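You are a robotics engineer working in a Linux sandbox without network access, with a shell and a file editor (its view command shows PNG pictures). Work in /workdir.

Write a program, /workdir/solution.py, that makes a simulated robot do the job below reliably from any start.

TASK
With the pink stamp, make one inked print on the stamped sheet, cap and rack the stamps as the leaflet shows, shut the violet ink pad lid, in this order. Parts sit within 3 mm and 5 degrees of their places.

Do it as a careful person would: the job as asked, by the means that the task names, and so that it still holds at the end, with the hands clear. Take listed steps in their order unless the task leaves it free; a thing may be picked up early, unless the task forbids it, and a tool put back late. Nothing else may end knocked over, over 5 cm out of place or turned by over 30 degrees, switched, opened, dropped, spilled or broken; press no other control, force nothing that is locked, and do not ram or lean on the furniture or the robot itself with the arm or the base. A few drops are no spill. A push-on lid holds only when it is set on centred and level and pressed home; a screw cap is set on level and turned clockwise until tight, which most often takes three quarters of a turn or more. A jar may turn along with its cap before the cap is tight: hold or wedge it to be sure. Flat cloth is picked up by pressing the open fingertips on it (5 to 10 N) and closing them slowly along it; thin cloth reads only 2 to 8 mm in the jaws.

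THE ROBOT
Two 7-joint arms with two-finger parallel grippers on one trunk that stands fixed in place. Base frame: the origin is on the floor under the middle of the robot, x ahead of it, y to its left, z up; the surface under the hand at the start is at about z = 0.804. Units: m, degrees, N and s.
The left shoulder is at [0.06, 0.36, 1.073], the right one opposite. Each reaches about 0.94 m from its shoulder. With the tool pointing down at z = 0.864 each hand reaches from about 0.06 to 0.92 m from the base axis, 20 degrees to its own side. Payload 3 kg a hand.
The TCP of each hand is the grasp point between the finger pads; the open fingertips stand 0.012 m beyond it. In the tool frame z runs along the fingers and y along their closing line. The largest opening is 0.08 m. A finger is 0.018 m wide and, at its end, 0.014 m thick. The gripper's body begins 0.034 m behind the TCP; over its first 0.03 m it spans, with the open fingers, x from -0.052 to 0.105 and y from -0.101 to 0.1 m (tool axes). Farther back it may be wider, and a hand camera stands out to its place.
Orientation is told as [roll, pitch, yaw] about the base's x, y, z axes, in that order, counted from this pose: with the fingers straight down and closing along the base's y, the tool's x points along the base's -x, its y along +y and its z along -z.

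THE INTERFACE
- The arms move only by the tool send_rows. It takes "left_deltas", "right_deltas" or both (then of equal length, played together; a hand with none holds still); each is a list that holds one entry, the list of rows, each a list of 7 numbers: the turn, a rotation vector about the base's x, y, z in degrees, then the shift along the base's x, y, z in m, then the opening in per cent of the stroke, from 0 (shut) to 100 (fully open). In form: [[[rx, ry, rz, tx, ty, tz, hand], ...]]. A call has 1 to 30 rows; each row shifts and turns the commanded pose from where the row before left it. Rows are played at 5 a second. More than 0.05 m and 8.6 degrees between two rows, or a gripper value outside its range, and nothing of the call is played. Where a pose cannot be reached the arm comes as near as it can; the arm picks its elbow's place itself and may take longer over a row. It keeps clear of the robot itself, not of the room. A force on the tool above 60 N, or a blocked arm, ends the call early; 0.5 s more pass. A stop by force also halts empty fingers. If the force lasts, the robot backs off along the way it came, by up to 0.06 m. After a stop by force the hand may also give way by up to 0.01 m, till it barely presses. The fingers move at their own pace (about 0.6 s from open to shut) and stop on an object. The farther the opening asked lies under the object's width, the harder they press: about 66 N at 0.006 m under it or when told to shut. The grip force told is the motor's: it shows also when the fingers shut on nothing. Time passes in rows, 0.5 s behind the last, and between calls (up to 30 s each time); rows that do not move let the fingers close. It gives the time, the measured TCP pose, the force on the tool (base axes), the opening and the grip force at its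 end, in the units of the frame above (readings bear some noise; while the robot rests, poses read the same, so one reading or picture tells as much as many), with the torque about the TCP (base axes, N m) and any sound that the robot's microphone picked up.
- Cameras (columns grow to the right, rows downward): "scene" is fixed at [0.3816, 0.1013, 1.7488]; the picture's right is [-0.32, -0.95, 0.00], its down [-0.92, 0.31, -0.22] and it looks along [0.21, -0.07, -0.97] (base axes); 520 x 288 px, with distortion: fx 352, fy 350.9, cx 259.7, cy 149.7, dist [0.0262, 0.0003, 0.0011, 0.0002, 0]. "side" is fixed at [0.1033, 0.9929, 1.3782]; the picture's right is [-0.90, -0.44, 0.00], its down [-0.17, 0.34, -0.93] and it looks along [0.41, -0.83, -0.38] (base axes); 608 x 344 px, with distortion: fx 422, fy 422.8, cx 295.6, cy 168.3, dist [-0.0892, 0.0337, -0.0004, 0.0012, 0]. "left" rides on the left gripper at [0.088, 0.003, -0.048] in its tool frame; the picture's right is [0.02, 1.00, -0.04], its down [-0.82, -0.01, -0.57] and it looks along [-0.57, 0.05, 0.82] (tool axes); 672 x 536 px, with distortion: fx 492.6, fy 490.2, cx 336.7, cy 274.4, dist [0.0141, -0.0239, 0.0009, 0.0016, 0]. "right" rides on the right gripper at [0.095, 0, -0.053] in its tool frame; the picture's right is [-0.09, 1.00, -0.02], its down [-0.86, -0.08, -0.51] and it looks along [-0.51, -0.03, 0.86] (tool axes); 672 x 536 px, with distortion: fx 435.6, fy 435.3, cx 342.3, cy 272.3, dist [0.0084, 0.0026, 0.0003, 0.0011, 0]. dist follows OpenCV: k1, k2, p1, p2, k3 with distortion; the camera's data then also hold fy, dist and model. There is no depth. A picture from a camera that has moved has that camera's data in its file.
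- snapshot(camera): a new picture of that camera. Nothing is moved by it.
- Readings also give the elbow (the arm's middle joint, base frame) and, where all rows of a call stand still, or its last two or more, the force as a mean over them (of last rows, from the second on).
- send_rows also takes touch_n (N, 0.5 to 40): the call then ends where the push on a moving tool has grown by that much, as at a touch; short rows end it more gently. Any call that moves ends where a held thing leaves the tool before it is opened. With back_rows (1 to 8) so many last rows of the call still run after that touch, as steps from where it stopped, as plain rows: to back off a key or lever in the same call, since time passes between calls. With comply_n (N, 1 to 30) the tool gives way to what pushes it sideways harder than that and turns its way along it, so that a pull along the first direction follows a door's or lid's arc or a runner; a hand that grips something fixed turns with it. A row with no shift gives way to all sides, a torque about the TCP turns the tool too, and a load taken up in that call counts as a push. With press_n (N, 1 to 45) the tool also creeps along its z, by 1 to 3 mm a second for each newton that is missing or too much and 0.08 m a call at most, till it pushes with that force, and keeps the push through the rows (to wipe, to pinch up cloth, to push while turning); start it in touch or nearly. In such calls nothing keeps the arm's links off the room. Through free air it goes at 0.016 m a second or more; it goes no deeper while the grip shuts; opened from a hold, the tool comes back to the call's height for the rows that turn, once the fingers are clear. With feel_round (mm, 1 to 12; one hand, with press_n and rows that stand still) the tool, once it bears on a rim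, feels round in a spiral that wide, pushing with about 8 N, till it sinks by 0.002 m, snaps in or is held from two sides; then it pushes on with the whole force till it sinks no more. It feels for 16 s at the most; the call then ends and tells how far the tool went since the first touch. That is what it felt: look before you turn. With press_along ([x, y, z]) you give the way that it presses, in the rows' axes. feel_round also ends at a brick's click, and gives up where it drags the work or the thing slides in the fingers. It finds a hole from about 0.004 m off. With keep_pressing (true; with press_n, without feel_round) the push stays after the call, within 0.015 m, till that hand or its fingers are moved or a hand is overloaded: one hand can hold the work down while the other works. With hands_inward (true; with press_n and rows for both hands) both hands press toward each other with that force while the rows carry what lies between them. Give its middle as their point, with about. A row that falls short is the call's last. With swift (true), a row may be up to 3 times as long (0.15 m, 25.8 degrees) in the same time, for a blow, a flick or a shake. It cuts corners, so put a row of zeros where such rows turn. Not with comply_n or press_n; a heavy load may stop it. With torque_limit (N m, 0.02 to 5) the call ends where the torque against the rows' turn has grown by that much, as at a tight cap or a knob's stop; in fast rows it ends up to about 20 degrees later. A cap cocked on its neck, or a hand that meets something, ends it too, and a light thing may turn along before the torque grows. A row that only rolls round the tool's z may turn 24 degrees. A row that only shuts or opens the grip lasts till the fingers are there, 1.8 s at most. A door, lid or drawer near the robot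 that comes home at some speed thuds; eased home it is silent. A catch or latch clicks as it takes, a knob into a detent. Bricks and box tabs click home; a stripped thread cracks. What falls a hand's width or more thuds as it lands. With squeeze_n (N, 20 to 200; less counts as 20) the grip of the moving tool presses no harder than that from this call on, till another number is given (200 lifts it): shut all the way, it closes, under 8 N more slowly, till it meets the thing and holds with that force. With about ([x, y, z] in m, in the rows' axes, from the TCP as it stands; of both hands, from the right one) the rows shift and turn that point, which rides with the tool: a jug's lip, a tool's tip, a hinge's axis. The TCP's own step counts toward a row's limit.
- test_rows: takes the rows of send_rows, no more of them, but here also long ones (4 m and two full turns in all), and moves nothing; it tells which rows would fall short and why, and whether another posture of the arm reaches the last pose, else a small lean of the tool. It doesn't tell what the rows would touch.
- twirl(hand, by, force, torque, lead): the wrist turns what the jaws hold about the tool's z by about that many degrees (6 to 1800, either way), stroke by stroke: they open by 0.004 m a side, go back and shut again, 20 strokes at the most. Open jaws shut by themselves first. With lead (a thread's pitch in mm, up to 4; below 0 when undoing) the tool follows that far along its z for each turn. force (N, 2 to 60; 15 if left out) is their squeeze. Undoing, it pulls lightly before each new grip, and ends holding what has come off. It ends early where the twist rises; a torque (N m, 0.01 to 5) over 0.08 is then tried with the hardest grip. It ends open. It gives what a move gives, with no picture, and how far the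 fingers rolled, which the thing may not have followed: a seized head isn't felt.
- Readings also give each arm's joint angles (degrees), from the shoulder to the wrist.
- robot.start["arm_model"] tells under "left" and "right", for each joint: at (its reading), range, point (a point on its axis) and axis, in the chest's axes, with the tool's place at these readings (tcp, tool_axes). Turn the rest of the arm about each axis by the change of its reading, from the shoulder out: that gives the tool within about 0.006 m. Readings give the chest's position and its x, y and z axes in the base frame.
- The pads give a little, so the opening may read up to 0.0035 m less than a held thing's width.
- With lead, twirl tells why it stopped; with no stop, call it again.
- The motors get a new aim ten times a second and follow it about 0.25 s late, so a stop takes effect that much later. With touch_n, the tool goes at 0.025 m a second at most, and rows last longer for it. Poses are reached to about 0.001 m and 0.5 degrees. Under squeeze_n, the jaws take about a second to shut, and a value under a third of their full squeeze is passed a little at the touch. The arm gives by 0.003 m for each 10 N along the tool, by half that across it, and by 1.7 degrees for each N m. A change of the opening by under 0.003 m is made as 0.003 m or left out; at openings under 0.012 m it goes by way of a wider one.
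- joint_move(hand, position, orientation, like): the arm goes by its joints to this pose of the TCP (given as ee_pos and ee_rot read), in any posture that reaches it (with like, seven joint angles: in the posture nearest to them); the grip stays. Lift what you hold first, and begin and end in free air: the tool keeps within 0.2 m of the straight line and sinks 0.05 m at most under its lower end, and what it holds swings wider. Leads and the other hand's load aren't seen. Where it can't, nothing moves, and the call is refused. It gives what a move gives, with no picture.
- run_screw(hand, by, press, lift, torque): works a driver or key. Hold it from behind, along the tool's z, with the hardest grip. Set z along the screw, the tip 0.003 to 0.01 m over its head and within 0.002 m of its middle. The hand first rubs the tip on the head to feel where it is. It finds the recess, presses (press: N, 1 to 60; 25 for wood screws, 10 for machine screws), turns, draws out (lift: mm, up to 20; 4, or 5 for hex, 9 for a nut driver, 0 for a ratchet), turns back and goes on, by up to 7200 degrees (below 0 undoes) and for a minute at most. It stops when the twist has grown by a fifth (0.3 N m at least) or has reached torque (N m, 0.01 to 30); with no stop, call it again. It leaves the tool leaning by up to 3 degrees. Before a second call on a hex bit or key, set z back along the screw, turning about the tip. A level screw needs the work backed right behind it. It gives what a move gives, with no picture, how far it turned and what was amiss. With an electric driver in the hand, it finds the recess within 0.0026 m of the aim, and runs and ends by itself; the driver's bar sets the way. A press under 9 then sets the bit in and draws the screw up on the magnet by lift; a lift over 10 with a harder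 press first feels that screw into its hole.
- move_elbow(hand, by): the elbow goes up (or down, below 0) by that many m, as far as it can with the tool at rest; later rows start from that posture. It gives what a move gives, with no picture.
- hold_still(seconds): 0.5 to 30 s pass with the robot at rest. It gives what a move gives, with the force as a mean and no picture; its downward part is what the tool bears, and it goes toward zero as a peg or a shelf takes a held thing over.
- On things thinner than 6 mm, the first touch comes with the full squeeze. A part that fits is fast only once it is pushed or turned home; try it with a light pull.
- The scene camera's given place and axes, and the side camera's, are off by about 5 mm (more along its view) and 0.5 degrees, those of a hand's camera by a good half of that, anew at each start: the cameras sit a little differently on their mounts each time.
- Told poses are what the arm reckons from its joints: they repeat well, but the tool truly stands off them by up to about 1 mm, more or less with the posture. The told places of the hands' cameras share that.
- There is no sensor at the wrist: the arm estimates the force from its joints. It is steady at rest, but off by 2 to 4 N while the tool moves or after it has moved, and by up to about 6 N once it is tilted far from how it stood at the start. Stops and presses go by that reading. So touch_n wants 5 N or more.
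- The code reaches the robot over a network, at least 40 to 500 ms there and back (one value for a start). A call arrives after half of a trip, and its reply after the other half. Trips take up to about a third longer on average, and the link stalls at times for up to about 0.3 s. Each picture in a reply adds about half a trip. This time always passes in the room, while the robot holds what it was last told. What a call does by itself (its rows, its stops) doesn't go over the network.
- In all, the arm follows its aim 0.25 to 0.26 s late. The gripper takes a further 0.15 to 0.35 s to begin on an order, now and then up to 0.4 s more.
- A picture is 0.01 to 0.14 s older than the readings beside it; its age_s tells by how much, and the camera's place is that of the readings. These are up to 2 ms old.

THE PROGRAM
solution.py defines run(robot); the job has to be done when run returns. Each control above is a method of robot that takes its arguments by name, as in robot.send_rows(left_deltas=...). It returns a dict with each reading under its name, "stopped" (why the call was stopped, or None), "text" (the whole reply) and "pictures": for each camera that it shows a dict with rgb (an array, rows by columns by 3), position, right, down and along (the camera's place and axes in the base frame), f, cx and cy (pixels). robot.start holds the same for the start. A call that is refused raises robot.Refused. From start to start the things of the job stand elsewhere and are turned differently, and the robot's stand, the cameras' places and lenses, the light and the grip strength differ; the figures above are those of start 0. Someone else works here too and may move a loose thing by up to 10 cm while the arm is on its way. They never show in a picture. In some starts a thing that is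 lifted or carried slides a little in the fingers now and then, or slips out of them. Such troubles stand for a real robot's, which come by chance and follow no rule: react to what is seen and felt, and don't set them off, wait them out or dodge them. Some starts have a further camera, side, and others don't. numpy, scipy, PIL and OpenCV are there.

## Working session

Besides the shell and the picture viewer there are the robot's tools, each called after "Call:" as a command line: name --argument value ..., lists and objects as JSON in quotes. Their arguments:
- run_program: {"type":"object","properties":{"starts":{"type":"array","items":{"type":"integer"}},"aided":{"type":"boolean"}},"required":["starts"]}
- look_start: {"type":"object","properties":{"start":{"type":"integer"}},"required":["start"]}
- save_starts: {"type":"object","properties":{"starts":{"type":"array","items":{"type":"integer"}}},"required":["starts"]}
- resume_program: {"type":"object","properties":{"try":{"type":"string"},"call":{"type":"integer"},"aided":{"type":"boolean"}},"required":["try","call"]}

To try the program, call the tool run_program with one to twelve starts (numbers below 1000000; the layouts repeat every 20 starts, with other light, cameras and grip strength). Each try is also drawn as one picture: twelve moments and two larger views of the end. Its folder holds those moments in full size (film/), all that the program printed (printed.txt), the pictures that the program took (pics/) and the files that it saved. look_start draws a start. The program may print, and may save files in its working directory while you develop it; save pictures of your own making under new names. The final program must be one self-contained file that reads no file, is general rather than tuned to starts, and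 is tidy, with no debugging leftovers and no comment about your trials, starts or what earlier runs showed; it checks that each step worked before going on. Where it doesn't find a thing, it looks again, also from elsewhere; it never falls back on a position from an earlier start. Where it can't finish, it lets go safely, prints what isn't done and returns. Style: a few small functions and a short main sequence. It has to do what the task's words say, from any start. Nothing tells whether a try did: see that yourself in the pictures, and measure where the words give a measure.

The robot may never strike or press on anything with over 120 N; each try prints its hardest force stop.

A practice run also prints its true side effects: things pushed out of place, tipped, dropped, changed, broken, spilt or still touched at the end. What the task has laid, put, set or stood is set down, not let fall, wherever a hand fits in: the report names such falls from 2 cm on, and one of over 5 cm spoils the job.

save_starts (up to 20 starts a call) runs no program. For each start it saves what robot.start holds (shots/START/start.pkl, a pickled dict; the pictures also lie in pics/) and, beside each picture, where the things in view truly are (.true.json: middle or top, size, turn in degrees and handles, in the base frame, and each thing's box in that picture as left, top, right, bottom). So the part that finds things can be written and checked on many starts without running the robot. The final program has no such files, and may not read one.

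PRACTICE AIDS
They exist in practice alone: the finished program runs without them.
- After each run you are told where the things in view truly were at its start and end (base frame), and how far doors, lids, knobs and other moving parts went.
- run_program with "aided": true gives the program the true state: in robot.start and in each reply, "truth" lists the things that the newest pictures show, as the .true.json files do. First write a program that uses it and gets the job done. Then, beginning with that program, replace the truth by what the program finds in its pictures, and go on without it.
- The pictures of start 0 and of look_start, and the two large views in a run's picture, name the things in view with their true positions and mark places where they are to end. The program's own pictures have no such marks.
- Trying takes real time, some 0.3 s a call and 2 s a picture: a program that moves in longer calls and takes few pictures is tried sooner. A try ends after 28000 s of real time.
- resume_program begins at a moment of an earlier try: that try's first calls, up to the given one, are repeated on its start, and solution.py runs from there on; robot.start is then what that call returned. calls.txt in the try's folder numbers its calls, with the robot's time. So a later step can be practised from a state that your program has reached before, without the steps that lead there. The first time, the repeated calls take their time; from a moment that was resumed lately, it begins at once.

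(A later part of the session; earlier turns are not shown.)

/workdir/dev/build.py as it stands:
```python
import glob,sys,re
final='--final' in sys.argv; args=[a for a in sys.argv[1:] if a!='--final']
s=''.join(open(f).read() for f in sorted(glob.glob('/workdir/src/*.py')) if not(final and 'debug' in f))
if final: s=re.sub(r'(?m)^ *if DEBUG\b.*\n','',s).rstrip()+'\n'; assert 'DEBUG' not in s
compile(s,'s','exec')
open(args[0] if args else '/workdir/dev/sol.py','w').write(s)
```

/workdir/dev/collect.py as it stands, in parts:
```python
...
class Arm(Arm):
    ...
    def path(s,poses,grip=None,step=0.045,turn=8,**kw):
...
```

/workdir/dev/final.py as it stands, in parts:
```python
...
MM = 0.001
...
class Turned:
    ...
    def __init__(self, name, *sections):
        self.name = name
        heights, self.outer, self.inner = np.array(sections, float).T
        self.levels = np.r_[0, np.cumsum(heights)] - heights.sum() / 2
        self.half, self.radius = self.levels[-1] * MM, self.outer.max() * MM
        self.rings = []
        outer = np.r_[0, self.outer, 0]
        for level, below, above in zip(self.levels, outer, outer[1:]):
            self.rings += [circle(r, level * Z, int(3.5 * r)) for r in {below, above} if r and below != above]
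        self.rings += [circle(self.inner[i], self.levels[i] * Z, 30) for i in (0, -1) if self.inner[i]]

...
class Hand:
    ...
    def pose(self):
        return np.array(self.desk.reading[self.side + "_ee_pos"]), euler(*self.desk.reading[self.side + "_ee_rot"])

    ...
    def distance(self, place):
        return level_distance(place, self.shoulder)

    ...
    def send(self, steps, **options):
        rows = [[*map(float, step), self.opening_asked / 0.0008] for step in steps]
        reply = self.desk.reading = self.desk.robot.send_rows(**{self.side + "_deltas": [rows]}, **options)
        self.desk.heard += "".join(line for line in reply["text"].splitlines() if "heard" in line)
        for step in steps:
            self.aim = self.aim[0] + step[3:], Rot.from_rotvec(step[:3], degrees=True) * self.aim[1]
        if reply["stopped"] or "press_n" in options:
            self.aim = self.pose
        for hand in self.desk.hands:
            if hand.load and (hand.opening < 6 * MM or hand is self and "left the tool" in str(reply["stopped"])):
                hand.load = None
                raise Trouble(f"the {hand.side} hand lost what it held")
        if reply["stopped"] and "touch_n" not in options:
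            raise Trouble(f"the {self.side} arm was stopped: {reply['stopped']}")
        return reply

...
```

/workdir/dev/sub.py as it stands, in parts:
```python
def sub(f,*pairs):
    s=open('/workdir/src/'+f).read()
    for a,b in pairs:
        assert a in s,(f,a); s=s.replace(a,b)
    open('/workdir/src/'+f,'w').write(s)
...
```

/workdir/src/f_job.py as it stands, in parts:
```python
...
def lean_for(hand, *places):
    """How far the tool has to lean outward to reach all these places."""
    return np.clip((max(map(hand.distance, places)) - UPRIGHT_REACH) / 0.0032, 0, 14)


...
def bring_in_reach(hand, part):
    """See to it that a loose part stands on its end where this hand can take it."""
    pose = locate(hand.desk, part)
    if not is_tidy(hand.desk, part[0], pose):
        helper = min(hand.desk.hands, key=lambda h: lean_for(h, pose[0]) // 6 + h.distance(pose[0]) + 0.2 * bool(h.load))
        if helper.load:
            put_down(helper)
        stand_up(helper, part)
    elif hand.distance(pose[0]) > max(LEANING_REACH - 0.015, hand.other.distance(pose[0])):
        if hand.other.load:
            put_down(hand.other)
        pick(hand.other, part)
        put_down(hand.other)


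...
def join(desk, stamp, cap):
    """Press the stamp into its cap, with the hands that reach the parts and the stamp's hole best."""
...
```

```bash
cd /workdir && python - <<'E'
import sys; sys.path[:0]=['dev']
from sub import *
sub('c_fit.py',("self.half, self.radius = self.levels[-1] * MM, self.outer.max() * MM","self.half = self.levels[-1] * MM"))
sub('e_hand.py',('"".join(line for line in reply["text"].splitlines() if "heard" in line)','"".join(text for text in reply["text"].splitlines() if "heard" in text)'))
sub('f_job.py',("""        helper = min(hand.desk.hands, key=lambda h: lean_for(h, pose[0]) // 6 + h.distance(pose[0]) + 0.2 * bool(h.load))
""","""        helper = min(hand.desk.hands,
                     key=lambda one: lean_for(one, pose[0]) // 6 + one.distance(pose[0]) + 0.2 * bool(one.load))
"""))
E
python dev/build.py --final dev/final.py && python dev/lint.py dev/final.py | tail -4 && python dev/build.py solution.py && python dev/build.py && echo ok
```

```text
unused methods Desk []
unused attrs set()
__call__ unused ['view', 'pose'] undefined [] shadows set()
149 functions; longest [(17, 'rack_stamp'), (19, 'survey'), (20, 'close_on'), (22, 'calibrate'), (25, 'fit')]
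ok
```

Call:
run_program --starts '[200,201,202,203,204,205,206,207,208,209]'

```text
start 200: the program ran to its end; ended at 749 s after 389 calls; force stops 0; side effects: none; picture: runs/038_start200/film.png
truly, at the start (base frame, m): pink stamp middle [0.615, 0.032, 0.82], turned -66.0 degrees; stamped sheet middle [0.626, -0.27, 0.805], its own corners [[0.533, -0.16, 0.807], [0.519, -0.372, 0.805], [0.724, -0.383, 0.808], [0.732, -0.168, 0.805]], 100% lying open; wooden stamp stand middle [0.699, 0.096, 0.816], turned -105.0 degrees; teal stamp middle [0.644, 0.137, 0.82], turned 71.0 degrees; cream stamp middle [0.629, 0.085, 0.82], turned 82.0 degrees; pink stamp cap middle [0.558, 0.133, 0.81], turned -86.0 degrees; teal stamp cap middle [0.554, 0.045, 0.81], turned -99.0 degrees; cream stamp cap middle [0.594, 0.2, 0.81], turned -103.0 degrees; violet ink pad lid middle [0.639, -0.13, 0.814], turned to 173.4 degrees (shut 0.0, open 178.0); violet ink pad middle [0.588, -0.099, 0.809], turned -123.0 degrees; stamp stand leaflet middle [0.871, 0.047, 0.931], turned -88.0 degrees; blank white sheet middle [0.625, 0.403, 0.805], its own corners [[0.548, 0.506, 0.807], [0.554, 0.296, 0.808], [0.702, 0.3, 0.805], [0.696, 0.51, 0.805]], 100% lying open
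truly, at the end (base frame, m): pink stamp middle [0.724, 0.139, 0.838], turned -65.0 degrees; stamped sheet middle [0.626, -0.27, 0.805], its own corners [[0.533, -0.16, 0.807], [0.519, -0.372, 0.805], [0.724, -0.383, 0.808], [0.732, -0.168, 0.805]], 100% lying open; wooden stamp stand middle [0.699, 0.096, 0.816], turned -105.0 degrees; teal stamp middle [0.71, 0.093, 0.838], turned 69.0 degrees; cream stamp middle [0.697, 0.047, 0.838], turned 94.0 degrees; pink stamp cap middle [0.724, 0.139, 0.825], turned 1.0 degrees; teal stamp cap middle [0.71, 0.093, 0.825], turned -164.0 degrees; cream stamp cap middle [0.697, 0.047, 0.825], turned 34.0 degrees; violet ink pad lid middle [0.59, -0.106, 0.816], turned to -0.0 degrees (shut 0.0, open 178.0); blank white sheet middle [0.625, 0.403, 0.805], its own corners [[0.548, 0.506, 0.807], [0.554, 0.296, 0.808], [0.702, 0.3, 0.805], [0.696, 0.51, 0.805]], 100% lying open; violet ink pad middle [0.59, -0.107, 0.809], turned -122.0 degrees; red ink pad lid middle [0.763, 0.39, 0.816], turned to -0.0 degrees (shut 0.0, open 178.0); red ink pad middle [0.763, 0.389, 0.809], turned -86.0 degrees; yellow slip middle [0.605, 0.634, 0.805], its own corners [[0.56, 0.712, 0.807], [0.546, 0.565, 0.805], [0.651, 0.555, 0.808], [0.665, 0.703, 0.805]], 100% lying open
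truly, parts that move: violet ink pad lid turns from 0 (shut) to 178 (open) degrees: 173.4 at the start, -0 to 178 on the way, -0 at the end; red ink pad lid turns from 0 (shut) to 178 (open) degrees: -0 at the start, -0 to -0 on the way, -0 at the end
PRINT 0.148
rack_stamp: the right hand cannot reach [0.718 0.138 0.874]

start 201: the program ran to its end; ended at 744 s after 437 calls; force stops 0; side effects: none; picture: runs/038_start201/film.png
truly, at the start (base frame, m): pink stamp middle [0.619, 0.081, 0.821], turned -62.0 degrees; stamped sheet middle [0.638, -0.232, 0.805], its own corners [[0.543, -0.123, 0.807], [0.532, -0.336, 0.805], [0.737, -0.343, 0.809], [0.742, -0.128, 0.805]], 100% lying open; wooden stamp stand middle [0.733, 0.095, 0.817], turned -94.0 degrees; teal stamp middle [0.638, 0.196, 0.821], turned 80.0 degrees; cream stamp middle [0.631, 0.137, 0.821], turned 91.0 degrees; pink stamp cap middle [0.555, 0.179, 0.81], turned -82.0 degrees; teal stamp cap middle [0.562, 0.092, 0.81], turned -90.0 degrees; cream stamp cap middle [0.579, 0.246, 0.81], turned -94.0 degrees; violet ink pad lid middle [0.68, -0.066, 0.821], turned to 160.8 degrees (shut 0.0, open 178.0); violet ink pad middle [0.628, -0.04, 0.81], turned -117.0 degrees; blank white sheet middle [0.625, 0.441, 0.805], its own corners [[0.546, 0.543, 0.808], [0.556, 0.333, 0.809], [0.703, 0.34, 0.805], [0.694, 0.55, 0.805]], 100% lying open; stamp stand leaflet middle [0.886, 0.094, 0.937], turned -93.0 degrees; red ink pad lid middle [0.775, 0.446, 0.817], turned to -0.0 degrees (shut 0.0, open 178.0); red ink pad middle [0.776, 0.445, 0.81], turned -83.0 degrees
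truly, at the end (base frame, m): pink stamp middle [0.749, 0.142, 0.839], turned -66.0 degrees; stamped sheet middle [0.638, -0.232, 0.805], its own corners [[0.543, -0.123, 0.808], [0.532, -0.336, 0.805], [0.737, -0.343, 0.809], [0.742, -0.128, 0.805]], 100% lying open; wooden stamp stand middle [0.733, 0.095, 0.817], turned -94.0 degrees; teal stamp middle [0.746, 0.094, 0.839], turned 76.0 degrees; cream stamp middle [0.741, 0.046, 0.839], turned 86.0 degrees; pink stamp cap middle [0.749, 0.142, 0.825], turned -7.0 degrees; teal stamp cap middle [0.746, 0.094, 0.825], turned -178.0 degrees; cream stamp cap middle [0.741, 0.046, 0.825], turned 14.0 degrees; violet ink pad lid middle [0.63, -0.041, 0.817], turned to -0.0 degrees (shut 0.0, open 178.0); blank white sheet middle [0.625, 0.441, 0.805], its own corners [[0.546, 0.543, 0.808], [0.556, 0.333, 0.809], [0.703, 0.34, 0.805], [0.694, 0.55, 0.805]], 100% lying open; red ink pad lid middle [0.775, 0.446, 0.817], turned to -0.0 degrees (shut 0.0, open 178.0); red ink pad middle [0.776, 0.445, 0.81], turned -83.0 degrees; yellow slip middle [0.601, 0.672, 0.805], its own corners [[0.555, 0.749, 0.808], [0.544, 0.602, 0.805], [0.648, 0.594, 0.809], [0.659, 0.741, 0.805]], 100% lying open; violet ink pad middle [0.63, -0.042, 0.81], turned -118.0 degrees; sponge middle [0.915, 0.421, 0.821]; stamp stand leaflet middle [0.886, 0.094, 0.937], turned -93.0 degrees
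truly, parts that move: violet ink pad lid turns from 0 (shut) to 178 (open) degrees: 160.8 at the start, -0 to 167 on the way, -0 at the end; red ink pad lid turns from 0 (shut) to 178 (open) degrees: -0 at the start, -0 to -0 on the way, -0 at the end
PRINT 0.166

start 202: the program ran to its end; ended at 660 s after 388 calls; force stops 0; side effects: none; picture: runs/038_start202/film.png
truly, at the start (base frame, m): pink stamp middle [0.699, -0.045, 0.822], turned -55.0 degrees; stamped sheet middle [0.795, -0.317, 0.806], its own corners [[0.675, -0.238, 0.808], [0.721, -0.445, 0.806], [0.92, -0.399, 0.809], [0.869, -0.19, 0.806]], 100% lying open; wooden stamp stand middle [0.762, 0.034, 0.818], turned -73.0 degrees; teal stamp middle [0.676, 0.089, 0.822], turned 100.0 degrees; cream stamp middle [0.683, 0.012, 0.822], turned 103.0 degrees; pink stamp cap middle [0.624, 0.044, 0.811], turned -75.0 degrees; teal stamp cap middle [0.64, -0.035, 0.811], turned -70.0 degrees; cream stamp cap middle [0.608, 0.107, 0.811], turned -82.0 degrees; violet ink pad lid middle [0.749, -0.096, 0.821], turned to 162.7 degrees (shut 0.0, open 178.0); blank white sheet middle [0.605, 0.329, 0.806], its own corners [[0.503, 0.406, 0.809], [0.567, 0.206, 0.809], [0.708, 0.251, 0.806], [0.644, 0.451, 0.806]], 100% lying open; violet ink pad middle [0.718, -0.147, 0.811], turned -32.0 degrees; red ink pad lid middle [0.754, 0.374, 0.818], turned to -0.0 degrees (shut 0.0, open 178.0); red ink pad middle [0.755, 0.374, 0.811], turned -31.0 degrees
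truly, at the end (base frame, m): pink stamp middle [0.758, 0.083, 0.84], turned -37.0 degrees; stamped sheet middle [0.795, -0.317, 0.806], its own corners [[0.675, -0.238, 0.808], [0.721, -0.445, 0.806], [0.92, -0.399, 0.809], [0.868, -0.19, 0.806]], 100% lying open; wooden stamp stand middle [0.761, 0.034, 0.818], turned -72.0 degrees; teal stamp middle [0.773, 0.038, 0.84], turned 98.0 degrees; cream stamp middle [0.788, -0.008, 0.84], turned 100.0 degrees; pink stamp cap middle [0.758, 0.083, 0.826], turned -15.0 degrees; teal stamp cap middle [0.773, 0.038, 0.826], turned 162.0 degrees; cream stamp cap middle [0.788, -0.008, 0.826], turned -8.0 degrees; violet ink pad lid middle [0.721, -0.145, 0.818], turned to -0.0 degrees (shut 0.0, open 178.0); blank white sheet middle [0.605, 0.329, 0.806], its own corners [[0.503, 0.406, 0.809], [0.567, 0.206, 0.809], [0.708, 0.251, 0.806], [0.644, 0.451, 0.806]], 100% lying open; yellow slip middle [0.522, 0.545, 0.806], its own corners [[0.457, 0.607, 0.809], [0.485, 0.462, 0.806], [0.588, 0.482, 0.809], [0.56, 0.627, 0.806]], 100% lying open; violet ink pad middle [0.722, -0.145, 0.811], turned -32.0 degrees; red ink pad lid middle [0.754, 0.374, 0.818], turned to -0.0 degrees (shut 0.0, open 178.0); red ink pad middle [0.755, 0.374, 0.811], turned -31.0 degrees; desk lamp middle [0.726, 0.619, 1.034], turned -75.0 degrees; sponge middle [0.88, 0.334, 0.822]
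truly, parts that move: violet ink pad lid turns from 0 (shut) to 178 (open) degrees: 162.7 at the start, -0 to 167.5 on the way, -0 at the end; red ink pad lid turns from 0 (shut) to 178 (open) degrees: -0 at the start, -0 to -0 on the way, -0 at the end
PRINT 0.149

start 203: the program ran to its end; ended at 700 s after 377 calls; force stops 0; side effects: none; picture: runs/038_start203/film.png
truly, at the start (base frame, m): pink stamp middle [0.611, -0.125, 0.809], turned -73.0 degrees; stamped sheet middle [0.617, -0.414, 0.793], its own corners [[0.528, -0.301, 0.795], [0.507, -0.513, 0.793], [0.711, -0.53, 0.796], [0.727, -0.316, 0.793]], 100% lying open; wooden stamp stand middle [0.7, -0.069, 0.805], turned -112.0 degrees; teal stamp middle [0.63, 0.003, 0.809], turned 79.0 degrees; cream stamp middle [0.627, -0.051, 0.809], turned 90.0 degrees; pink stamp cap middle [0.566, -0.018, 0.798], turned -93.0 degrees; teal stamp cap middle [0.553, -0.1, 0.798], turned -91.0 degrees; cream stamp cap middle [0.577, 0.06, 0.798], turned -95.0 degrees; violet ink pad lid middle [0.634, -0.229, 0.808], turned to 160.8 degrees (shut 0.0, open 178.0); violet ink pad middle [0.581, -0.203, 0.798], turned -118.0 degrees; blank white sheet middle [0.637, 0.259, 0.793], its own corners [[0.563, 0.364, 0.796], [0.563, 0.154, 0.796], [0.711, 0.154, 0.793], [0.711, 0.364, 0.793]], 100% lying open; red ink pad lid middle [0.778, 0.258, 0.805], turned to -0.0 degrees (shut 0.0, open 178.0); red ink pad middle [0.779, 0.257, 0.798], turned -39.0 degrees; stamp stand leaflet middle [0.882, -0.056, 0.923], turned -89.0 degrees; sponge middle [0.94, 0.235, 0.809]
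truly, at the end (base frame, m): pink stamp middle [0.729, -0.03, 0.827], turned -71.0 degrees; stamped sheet middle [0.617, -0.414, 0.793], its own corners [[0.528, -0.301, 0.795], [0.507, -0.513, 0.793], [0.711, -0.53, 0.796], [0.727, -0.316, 0.793]], 100% lying open; wooden stamp stand middle [0.7, -0.069, 0.805], turned -112.0 degrees; teal stamp middle [0.712, -0.074, 0.827], turned 105.0 degrees; cream stamp middle [0.694, -0.118, 0.827], turned 116.0 degrees; pink stamp cap middle [0.729, -0.03, 0.813], turned -3.0 degrees; teal stamp cap middle [0.712, -0.074, 0.813], turned -8.0 degrees; cream stamp cap middle [0.694, -0.118, 0.813], turned 0.0 degrees; violet ink pad lid middle [0.59, -0.207, 0.805], turned to -0.0 degrees (shut 0.0, open 178.0); violet ink pad middle [0.589, -0.208, 0.798], turned -118.0 degrees; blank white sheet middle [0.637, 0.259, 0.793], its own corners [[0.563, 0.364, 0.796], [0.563, 0.154, 0.796], [0.711, 0.154, 0.793], [0.711, 0.364, 0.793]], 100% lying open; yellow slip middle [0.625, 0.49, 0.793], its own corners [[0.582, 0.57, 0.796], [0.563, 0.423, 0.793], [0.667, 0.41, 0.796], [0.686, 0.557, 0.793]], 100% lying open; red ink pad lid middle [0.778, 0.258, 0.805], turned to -0.0 degrees (shut 0.0, open 178.0); red ink pad middle [0.779, 0.257, 0.798], turned -39.0 degrees; desk lamp middle [0.841, 0.498, 1.021], turned -93.0 degrees; desk lamp switch middle [0.91, 0.447, 0.815], slid to -0.0 (shut 0.0, open 0.002)
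truly, parts that move: violet ink pad lid turns from 0 (shut) to 178 (open) degrees: 160.8 at the start, -0 to 166.3 on the way, -0 at the end; red ink pad lid turns from 0 (shut) to 178 (open) degrees: -0 at the start, -0 to -0 on the way, -0 at the end; desk lamp switch slides from 0 (shut) to 2 (open) mm: -0 at the start, -0 to -0 on the way, -0 at the end
PRINT 0.158

start 204: the program ran to its end; ended at 757 s after 453 calls; force stops 0; side effects: none; picture: runs/038_start204/film.png
truly, at the start (base frame, m): pink stamp middle [0.639, 0.034, 0.816], turned -49.0 degrees; stamped sheet middle [0.73, -0.239, 0.8], its own corners [[0.611, -0.157, 0.802], [0.653, -0.365, 0.8], [0.853, -0.322, 0.803], [0.806, -0.113, 0.8]], 100% lying open; wooden stamp stand middle [0.733, 0.102, 0.812], turned -75.0 degrees; teal stamp middle [0.627, 0.168, 0.816], turned 93.0 degrees; cream stamp middle [0.647, 0.117, 0.816], turned 114.0 degrees; pink stamp cap middle [0.554, 0.114, 0.805], turned -69.0 degrees; teal stamp cap middle [0.577, 0.049, 0.805], turned -77.0 degrees; cream stamp cap middle [0.556, 0.197, 0.805], turned -71.0 degrees; violet ink pad lid middle [0.696, -0.052, 0.816], turned to 159.6 degrees (shut 0.0, open 178.0); blank white sheet middle [0.553, 0.411, 0.8], its own corners [[0.452, 0.49, 0.802], [0.513, 0.289, 0.803], [0.654, 0.332, 0.8], [0.594, 0.533, 0.8]], 100% lying open; violet ink pad middle [0.638, -0.057, 0.805], turned -86.0 degrees; red ink pad lid middle [0.691, 0.433, 0.812], turned to -0.0 degrees (shut 0.0, open 178.0); red ink pad middle [0.69, 0.432, 0.805], turned -126.0 degrees; yellow slip middle [0.475, 0.629, 0.8], its own corners [[0.411, 0.693, 0.803], [0.435, 0.547, 0.8], [0.539, 0.565, 0.803],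 [0.514, 0.71, 0.8]], 100% lying open
truly, at the end (base frame, m): pink stamp middle [0.732, 0.15, 0.834], turned -66.0 degrees; stamped sheet middle [0.73, -0.239, 0.8], its own corners [[0.611, -0.157, 0.802], [0.653, -0.365, 0.8], [0.853, -0.322, 0.803], [0.806, -0.113, 0.8]], 100% lying open; wooden stamp stand middle [0.733, 0.102, 0.812], turned -75.0 degrees; teal stamp middle [0.745, 0.104, 0.834], turned 95.0 degrees; cream stamp middle [0.757, 0.059, 0.834], turned 125.0 degrees; pink stamp cap middle [0.732, 0.15, 0.82], turned -23.0 degrees; teal stamp cap middle [0.745, 0.104, 0.82], turned -179.0 degrees; cream stamp cap middle [0.757, 0.059, 0.82], turned 176.0 degrees; violet ink pad lid middle [0.646, -0.056, 0.812], turned to -0.0 degrees (shut 0.0, open 178.0); blank white sheet middle [0.553, 0.411, 0.8], its own corners [[0.452, 0.49, 0.802], [0.513, 0.289, 0.803], [0.654, 0.332, 0.8], [0.594, 0.533, 0.8]], 100% lying open; red ink pad lid middle [0.691, 0.433, 0.812], turned to -0.0 degrees (shut 0.0, open 178.0); red ink pad middle [0.69, 0.432, 0.805], turned -126.0 degrees; yellow slip middle [0.475, 0.629, 0.8], its own corners [[0.411, 0.693, 0.803], [0.435, 0.547, 0.8], [0.539, 0.565, 0.803], [0.514, 0.71, 0.8]], 100% lying open; violet ink pad middle [0.646, -0.057, 0.805], turned -86.0 degrees; sponge middle [0.88, 0.439, 0.816]; desk lamp middle [0.68, 0.699, 1.027], turned -76.0 degrees
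truly, parts that move: violet ink pad lid turns from 0 (shut) to 178 (open) degrees: 159.6 at the start, -0 to 163.9 on the way, -0 at the end; red ink pad lid turns from 0 (shut) to 178 (open) degrees: -0 at the start, -0 to -0 on the way, -0 at the end; desk lamp switch slides from 0 (shut) to 2 (open) mm: -0 at the start, -0 to -0 on the way, -0 at the end
PRINT 0.15

start 205: the program ran to its end; ended at 758 s after 435 calls; force stops 0; side effects: none; picture: runs/038_start205/film.png
truly, at the start (base frame, m): pink stamp middle [0.674, 0.023, 0.816], turned -56.0 degrees; stamped sheet middle [0.766, -0.251, 0.801], its own corners [[0.646, -0.169, 0.803], [0.689, -0.378, 0.8], [0.889, -0.334, 0.804], [0.841, -0.124, 0.8]], 100% lying open; wooden stamp stand middle [0.74, 0.091, 0.812], turned -90.0 degrees; teal stamp middle [0.662, 0.15, 0.816], turned 96.0 degrees; cream stamp middle [0.664, 0.096, 0.816], turned 96.0 degrees; pink stamp cap middle [0.6, 0.113, 0.805], turned -76.0 degrees; teal stamp cap middle [0.619, 0.028, 0.805], turned -74.0 degrees; cream stamp cap middle [0.602, 0.2, 0.805], turned -89.0 degrees; violet ink pad lid middle [0.79, -0.134, 0.817], turned to 158.9 degrees (shut 0.0, open 178.0); violet ink pad middle [0.753, -0.087, 0.805], turned -143.0 degrees; blank white sheet middle [0.585, 0.398, 0.801], its own corners [[0.484, 0.477, 0.803], [0.545, 0.276, 0.804], [0.687, 0.319, 0.8], [0.625, 0.52, 0.8]], 100% lying open; red ink pad lid middle [0.71, 0.44, 0.812], turned to -0.0 degrees (shut 0.0, open 178.0); red ink pad middle [0.711, 0.44, 0.805], turned -52.0 degrees; stamp stand leaflet middle [0.939, 0.082, 0.926], turned -77.0 degrees
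truly, at the end (base frame, m): pink stamp middle [0.753, 0.139, 0.834], turned -60.0 degrees; stamped sheet middle [0.766, -0.251, 0.801], its own corners [[0.646, -0.169, 0.803], [0.689, -0.378, 0.8], [0.889, -0.334, 0.804], [0.841, -0.124, 0.8]], 100% lying open; wooden stamp stand middle [0.74, 0.092, 0.812], turned -90.0 degrees; teal stamp middle [0.752, 0.092, 0.834], turned 93.0 degrees; cream stamp middle [0.753, 0.044, 0.834], turned 94.0 degrees; pink stamp cap middle [0.753, 0.139, 0.82], turned -13.0 degrees; teal stamp cap middle [0.752, 0.092, 0.82], turned 171.0 degrees; cream stamp cap middle [0.753, 0.044, 0.82], turned -175.0 degrees; violet ink pad lid middle [0.756, -0.089, 0.812], turned to -0.0 degrees (shut 0.0, open 178.0); blank white sheet middle [0.585, 0.398, 0.801], its own corners [[0.484, 0.477, 0.803], [0.545, 0.276, 0.804], [0.687, 0.319, 0.8], [0.625, 0.52, 0.8]], 100% lying open; red ink pad lid middle [0.71, 0.44, 0.812], turned to -0.0 degrees (shut 0.0, open 178.0); red ink pad middle [0.711, 0.44, 0.805], turned -52.0 degrees; yellow slip middle [0.505, 0.615, 0.801], its own corners [[0.441, 0.679, 0.803], [0.466, 0.533, 0.8], [0.57, 0.552, 0.804], [0.544, 0.697, 0.8]], 100% lying open; violet ink pad middle [0.755, -0.089, 0.805], turned -144.0 degrees; sponge middle [0.902, 0.436, 0.817]; desk lamp middle [0.71, 0.687, 1.028], turned -76.0 degrees
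truly, parts that move: violet ink pad lid turns from 0 (shut) to 178 (open) degrees: 158.9 at the start, -0 to 166.7 on the way, -0 at the end; red ink pad lid turns from 0 (shut) to 178 (open) degrees: -0 at the start, -0 to -0 on the way, -0 at the end; desk lamp switch slides from 0 (shut) to 2 (open) mm: -0 at the start, -0 to -0 on the way, -0 at the end
PRINT 0.118

start 206: the program ran to its end; ended at 935 s after 557 calls; force stops 0; side effects: none; picture: runs/038_start206/film.png
truly, at the start (base frame, m): pink stamp middle [0.645, -0.037, 0.812], turned -62.0 degrees; stamped sheet middle [0.71, -0.318, 0.796], its own corners [[0.599, -0.226, 0.798], [0.622, -0.437, 0.796], [0.825, -0.413, 0.799], [0.797, -0.2, 0.796]], 100% lying open; wooden stamp stand middle [0.75, 0.069, 0.808], turned -80.0 degrees; teal stamp middle [0.644, 0.087, 0.812], turned 86.0 degrees; cream stamp middle [0.662, 0.042, 0.812], turned 102.0 degrees; pink stamp cap middle [0.58, 0.06, 0.801], turned -82.0 degrees; teal stamp cap middle [0.579, -0.025, 0.801], turned -84.0 degrees; cream stamp cap middle [0.59, 0.139, 0.801], turned -83.0 degrees; violet ink pad lid middle [0.693, -0.103, 0.803], turned to 178.0 degrees (shut 0.0, open 178.0); violet ink pad middle [0.661, -0.153, 0.801], turned -33.0 degrees; blank white sheet middle [0.593, 0.345, 0.796], its own corners [[0.5, 0.433, 0.799], [0.541, 0.228, 0.799], [0.686, 0.257, 0.796], [0.645, 0.463, 0.796]], 100% lying open; red ink pad lid middle [0.742, 0.365, 0.808], turned to -0.0 degrees (shut 0.0, open 178.0); red ink pad middle [0.741, 0.364, 0.801], turned -130.0 degrees; stamp stand leaflet middle [0.917, 0.027, 0.92], turned -76.0 degrees
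truly, at the end (base frame, m): pink stamp middle [0.754, 0.118, 0.83], turned -78.0 degrees; stamped sheet middle [0.71, -0.318, 0.796], its own corners [[0.599, -0.226, 0.798], [0.622, -0.437, 0.796], [0.825, -0.413, 0.799], [0.797, -0.2, 0.796]], 100% lying open; wooden stamp stand middle [0.75, 0.069, 0.808], turned -80.0 degrees; teal stamp middle [0.762, 0.071, 0.83], turned 88.0 degrees; cream stamp middle [0.77, 0.023, 0.83], turned 98.0 degrees; pink stamp cap middle [0.754, 0.118, 0.816], turned 110.0 degrees; teal stamp cap middle [0.762, 0.071, 0.816], turned -178.0 degrees; cream stamp cap middle [0.77, 0.023, 0.816], turned 178.0 degrees; violet ink pad lid middle [0.663, -0.148, 0.808], turned to -0.0 degrees (shut 0.0, open 178.0); blank white sheet middle [0.593, 0.345, 0.796], its own corners [[0.5, 0.433, 0.799], [0.541, 0.228, 0.799], [0.686, 0.257, 0.796], [0.645, 0.463, 0.796]], 100% lying open; violet ink pad middle [0.664, -0.148, 0.801], turned -33.0 degrees; yellow slip middle [0.534, 0.569, 0.796], its own corners [[0.476, 0.638, 0.799], [0.488, 0.491, 0.796], [0.592, 0.499, 0.799], [0.581, 0.647, 0.796]], 100% lying open; red ink pad lid middle [0.742, 0.365, 0.808], turned to -0.0 degrees (shut 0.0, open 178.0); red ink pad middle [0.741, 0.364, 0.801], turned -130.0 degrees; desk lamp middle [0.745, 0.62, 1.024], turned -81.0 degrees
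truly, parts that move: violet ink pad lid turns from 0 (shut) to 178 (open) degrees: 178 at the start, -0 to 178 on the way, -0 at the end; red ink pad lid turns from 0 (shut) to 178 (open) degrees: -0 at the start, -0 to -0 on the way, -0 at the end; desk lamp switch slides from 0 (shut) to 2 (open) mm: -0 at the start, -0 to -0 on the way, -0 at the end
PRINT 0.154
cap_stamp: cannot make out what the right hand holds
cap_stamp: the right hand lost what it held
cap_stamp: the left hand lost what it held

start 207: the program ran to its end; ended at 735 s after 468 calls; force stops 0; side effects: none; picture: runs/038_start207/film.png
truly, at the start (base frame, m): pink stamp middle [0.651, -0.07, 0.813], turned -57.0 degrees; stamped sheet middle [0.689, -0.381, 0.798], its own corners [[0.585, -0.281, 0.8], [0.593, -0.494, 0.798], [0.797, -0.483, 0.801], [0.784, -0.269, 0.798]], 100% lying open; wooden stamp stand middle [0.754, -0.038, 0.809], turned -97.0 degrees; teal stamp middle [0.655, 0.049, 0.813], turned 75.0 degrees; cream stamp middle [0.675, -0.006, 0.813], turned 101.0 degrees; pink stamp cap middle [0.578, 0.021, 0.803], turned -77.0 degrees; teal stamp cap middle [0.571, -0.05, 0.803], turned -95.0 degrees; cream stamp cap middle [0.605, 0.093, 0.803], turned -84.0 degrees; violet ink pad lid middle [0.71, -0.213, 0.808], turned to 170.5 degrees (shut 0.0, open 178.0); violet ink pad middle [0.65, -0.217, 0.803], turned -87.0 degrees; blank white sheet middle [0.617, 0.288, 0.798], its own corners [[0.53, 0.383, 0.8], [0.558, 0.175, 0.801], [0.705, 0.194, 0.798], [0.677, 0.402, 0.798]], 100% lying open; red ink pad lid middle [0.765, 0.304, 0.809], turned to -0.0 degrees (shut 0.0, open 178.0)
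truly, at the end (base frame, m): pink stamp middle [0.773, 0.009, 0.832], turned -58.0 degrees; stamped sheet middle [0.689, -0.381, 0.798], its own corners [[0.585, -0.281, 0.8], [0.593, -0.494, 0.798], [0.797, -0.483, 0.801], [0.784, -0.269, 0.798]], 100% lying open; wooden stamp stand middle [0.754, -0.038, 0.809], turned -97.0 degrees; teal stamp middle [0.766, -0.039, 0.832], turned 70.0 degrees; cream stamp middle [0.76, -0.087, 0.832], turned 112.0 degrees; pink stamp cap middle [0.773, 0.009, 0.818], turned -16.0 degrees; teal stamp cap middle [0.766, -0.039, 0.818], turned -2.0 degrees; cream stamp cap middle [0.76, -0.087, 0.818], turned -7.0 degrees; violet ink pad lid middle [0.658, -0.216, 0.809], turned to -0.0 degrees (shut 0.0, open 178.0); blank white sheet middle [0.617, 0.288, 0.798], its own corners [[0.53, 0.383, 0.8], [0.558, 0.175, 0.801], [0.705, 0.194, 0.798], [0.677, 0.402, 0.798]], 100% lying open; yellow slip middle [0.574, 0.516, 0.798], its own corners [[0.521, 0.589, 0.8], [0.522, 0.441, 0.798], [0.627, 0.442, 0.801], [0.626, 0.59, 0.798]], 100% lying open; violet ink pad middle [0.658, -0.217, 0.803], turned -88.0 degrees; red ink pad lid middle [0.765, 0.304, 0.809], turned to -0.0 degrees (shut 0.0, open 178.0); red ink pad middle [0.765, 0.303, 0.803], turned -83.0 degrees; desk lamp middle [0.788, 0.553, 1.025], turned -85.0 degrees; sponge middle [0.921, 0.304, 0.814]
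truly, parts that move: violet ink pad lid turns from 0 (shut) to 178 (open) degrees: 170.5 at the start, -0 to 175.5 on the way, -0 at the end; red ink pad lid turns from 0 (shut) to 178 (open) degrees: -0 at the start, -0 to -0 on the way, -0 at the end
PRINT 0.161

start 208: the program ran to its end; ended at 2280 s after 1001 calls; force stops 0; side effects: stamp cream on the floor; stamp cream/cap on the floor; picture: runs/038_start208/film.png
truly, at the start (base frame, m): pink stamp middle [0.609, 0.017, 0.811], turned -56.0 degrees; stamped sheet middle [0.667, -0.268, 0.796], its own corners [[0.557, -0.175, 0.798], [0.579, -0.387, 0.795], [0.783, -0.362, 0.799], [0.755, -0.149, 0.795]], 100% lying open; wooden stamp stand middle [0.7, 0.101, 0.807], turned -81.0 degrees; teal stamp middle [0.594, 0.147, 0.811], turned 89.0 degrees; cream stamp middle [0.63, 0.094, 0.811], turned 107.0 degrees; pink stamp cap middle [0.535, 0.106, 0.8], turned -76.0 degrees; teal stamp cap middle [0.536, 0.032, 0.8], turned -81.0 degrees; cream stamp cap middle [0.549, 0.184, 0.8], turned -78.0 degrees; violet ink pad lid middle [0.683, -0.094, 0.804], turned to 173.7 degrees (shut 0.0, open 178.0); violet ink pad middle [0.625, -0.107, 0.8], turned -78.0 degrees; blank white sheet middle [0.551, 0.396, 0.796], its own corners [[0.458, 0.484, 0.798], [0.5, 0.278, 0.799], [0.645, 0.307, 0.795], [0.603, 0.513, 0.795]], 100% lying open; red ink pad lid middle [0.681, 0.424, 0.807], turned to -0.0 degrees (shut 0.0, open 178.0); red ink pad middle [0.682, 0.424, 0.8], turned -59.0 degrees; sponge middle [0.856, 0.452, 0.812]; stamp stand leaflet middle [0.881, 0.066, 0.923], turned -77.0 degrees; yellow slip middle [0.493, 0.619, 0.796], its own corners [[0.435, 0.689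, 0.798], [0.446, 0.542, 0.795], [0.551, 0.55, 0.799], [0.54, 0.697, 0.795]], 100% lying open
truly, at the end (base frame, m): pink stamp middle [0.705, 0.15, 0.829], turned -55.0 degrees; stamped sheet middle [0.667, -0.268, 0.796], its own corners [[0.557, -0.175, 0.798], [0.579, -0.387, 0.795], [0.783, -0.362, 0.799], [0.755, -0.149, 0.795]], 100% lying open; wooden stamp stand middle [0.7, 0.101, 0.807], turned -80.0 degrees; teal stamp middle [0.712, 0.103, 0.829], turned 90.0 degrees; cream stamp middle [0.032, 0.13, 0.007], turned -100.0 degrees; pink stamp cap middle [0.705, 0.15, 0.815], turned -10.0 degrees; teal stamp cap middle [0.712, 0.103, 0.815], turned -179.0 degrees; cream stamp cap middle [0.019, 0.124, 0.008], turned 119.0 degrees; violet ink pad lid middle [0.684, -0.094, 0.804], turned to 174.1 degrees (shut 0.0, open 178.0); blank white sheet middle [0.551, 0.396, 0.796], its own corners [[0.458, 0.484, 0.798], [0.5, 0.278, 0.799], [0.645, 0.307, 0.795], [0.603, 0.513, 0.795]], 100% lying open; violet ink pad middle [0.625, -0.107, 0.8], turned -78.0 degrees; red ink pad lid middle [0.681, 0.424, 0.807], turned to -0.0 degrees (shut 0.0, open 178.0); red ink pad middle [0.682, 0.424, 0.8], turned -59.0 degrees; sponge middle [0.856, 0.452, 0.812]
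truly, parts that move: violet ink pad lid turns from 0 (shut) to 178 (open) degrees: 173.7 at the start, 173.7 to 174.1 on the way, 174.1 at the end; red ink pad lid turns from 0 (shut) to 178 (open) degrees: -0 at the start, -0 to -0 on the way, -0 at the end; desk lamp switch slides from 0 (shut) to 2 (open) mm: -0 at the start, -0 to -0 on the way, -0 at the end
PRINT 0.157
cap_stamp: the cap does not click on
rack_stamp: the cream stamp does not stand in its hole
rack_stamp: cannot find the cream capped stamp
rack_stamp: cannot find the cream capped stamp
rack_stamp: cannot find the cream capped stamp
rack_stamp: cannot find the cream capped stamp
rack_stamp: cannot find the cream capped stamp
rack_stamp: cannot find the cream capped stamp
rack_stamp: cannot find the cream capped stamp
rack_stamp: cannot find the cream capped stamp
rack_stamp: cannot find the cream capped stamp
rack_stamp: cannot find the cream capped stamp
rack_stamp: cannot find the cream capped stamp
rack_stamp: cannot find the cream capped stamp
rack_stamp: cannot find the cream capped stamp
rack_stamp: cannot find the cream capped stamp
not done: rack_stamp cream
not done: shut_lid
not done: rack_stamp pink
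not done: rack_stamp teal
not done: rack_stamp cream

start 209: the program ran to its end; ended at 654 s after 419 calls; force stops 0; side effects: none; picture: runs/038_start209/film.png
truly, at the start (base frame, m): pink stamp middle [0.644, -0.057, 0.816], turned -80.0 degrees; stamped sheet middle [0.616, -0.345, 0.801], its own corners [[0.541, -0.222, 0.803], [0.495, -0.43, 0.8], [0.696, -0.472, 0.804], [0.737, -0.261, 0.8]], 100% lying open; wooden stamp stand middle [0.742, -0.047, 0.812], turned -107.0 degrees; teal stamp middle [0.698, 0.07, 0.816], turned 66.0 degrees; cream stamp middle [0.688, 0.02, 0.816], turned 91.0 degrees; pink stamp cap middle [0.614, 0.055, 0.805], turned -100.0 degrees; teal stamp cap middle [0.6, -0.014, 0.805], turned -104.0 degrees; cream stamp cap middle [0.634, 0.128, 0.805], turned -94.0 degrees; violet ink pad lid middle [0.65, -0.175, 0.813], turned to 165.9 degrees (shut 0.0, open 178.0); blank white sheet middle [0.717, 0.321, 0.801], its own corners [[0.656, 0.434, 0.803], [0.631, 0.226, 0.804], [0.777, 0.207, 0.8], [0.803, 0.416, 0.8]], 100% lying open; violet ink pad middle [0.593, -0.157, 0.805], turned -109.0 degrees; red ink pad lid middle [0.855, 0.307, 0.812], turned to -0.0 degrees (shut 0.0, open 178.0); red ink pad middle [0.854, 0.306, 0.805], turned -137.0 degrees; yellow slip middle [0.732, 0.551, 0.801], its own corners [[0.7, 0.636, 0.803], [0.664, 0.492, 0.8], [0.765, 0.467, 0.804], [0.801, 0.611, 0.8]], 100% lying open; sponge middle [0.972, 0.24, 0.817]
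truly, at the end (base frame, m): pink stamp middle [0.768, -0.005, 0.834], turned -90.0 degrees; stamped sheet middle [0.616, -0.345, 0.801], its own corners [[0.541, -0.222, 0.803], [0.495, -0.43, 0.8], [0.696, -0.472, 0.804], [0.737, -0.261, 0.8]], 100% lying open; wooden stamp stand middle [0.742, -0.047, 0.812], turned -107.0 degrees; teal stamp middle [0.753, -0.051, 0.834], turned 58.0 degrees; cream stamp middle [0.739, -0.096, 0.834], turned 116.0 degrees; pink stamp cap middle [0.768, -0.005, 0.82], turned -2.0 degrees; teal stamp cap middle [0.753, -0.051, 0.82], turned 7.0 degrees; cream stamp cap middle [0.739, -0.096, 0.82], turned -2.0 degrees; violet ink pad lid middle [0.595, -0.16, 0.812], turned to -0.0 degrees (shut 0.0, open 178.0); blank white sheet middle [0.717, 0.321, 0.801], its own corners [[0.656, 0.434, 0.803], [0.631, 0.226, 0.804], [0.777, 0.207, 0.8], [0.803, 0.416, 0.8]], 100% lying open; violet ink pad middle [0.595, -0.161, 0.805], turned -109.0 degrees; red ink pad lid middle [0.855, 0.307, 0.812], turned to -0.0 degrees (shut 0.0, open 178.0); red ink pad middle [0.854, 0.306, 0.805], turned -137.0 degrees; sponge middle [0.972, 0.24, 0.817]; desk lamp middle [0.948, 0.533, 1.028], turned -100.0 degrees; desk lamp switch middle [1.011, 0.475, 0.822], slid to -0.0 (shut 0.0, open 0.002)
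truly, parts that move: violet ink pad lid turns from 0 (shut) to 178 (open) degrees: 165.9 at the start, -0 to 170.5 on the way, -0 at the end; red ink pad lid turns from 0 (shut) to 178 (open) degrees: -0 at the start, -0 to -0 on the way, -0 at the end; desk lamp switch slides from 0 (shut) to 2 (open) mm: -0 at the start, -0 to -0 on the way, -0 at the end
PRINT 0.151
```

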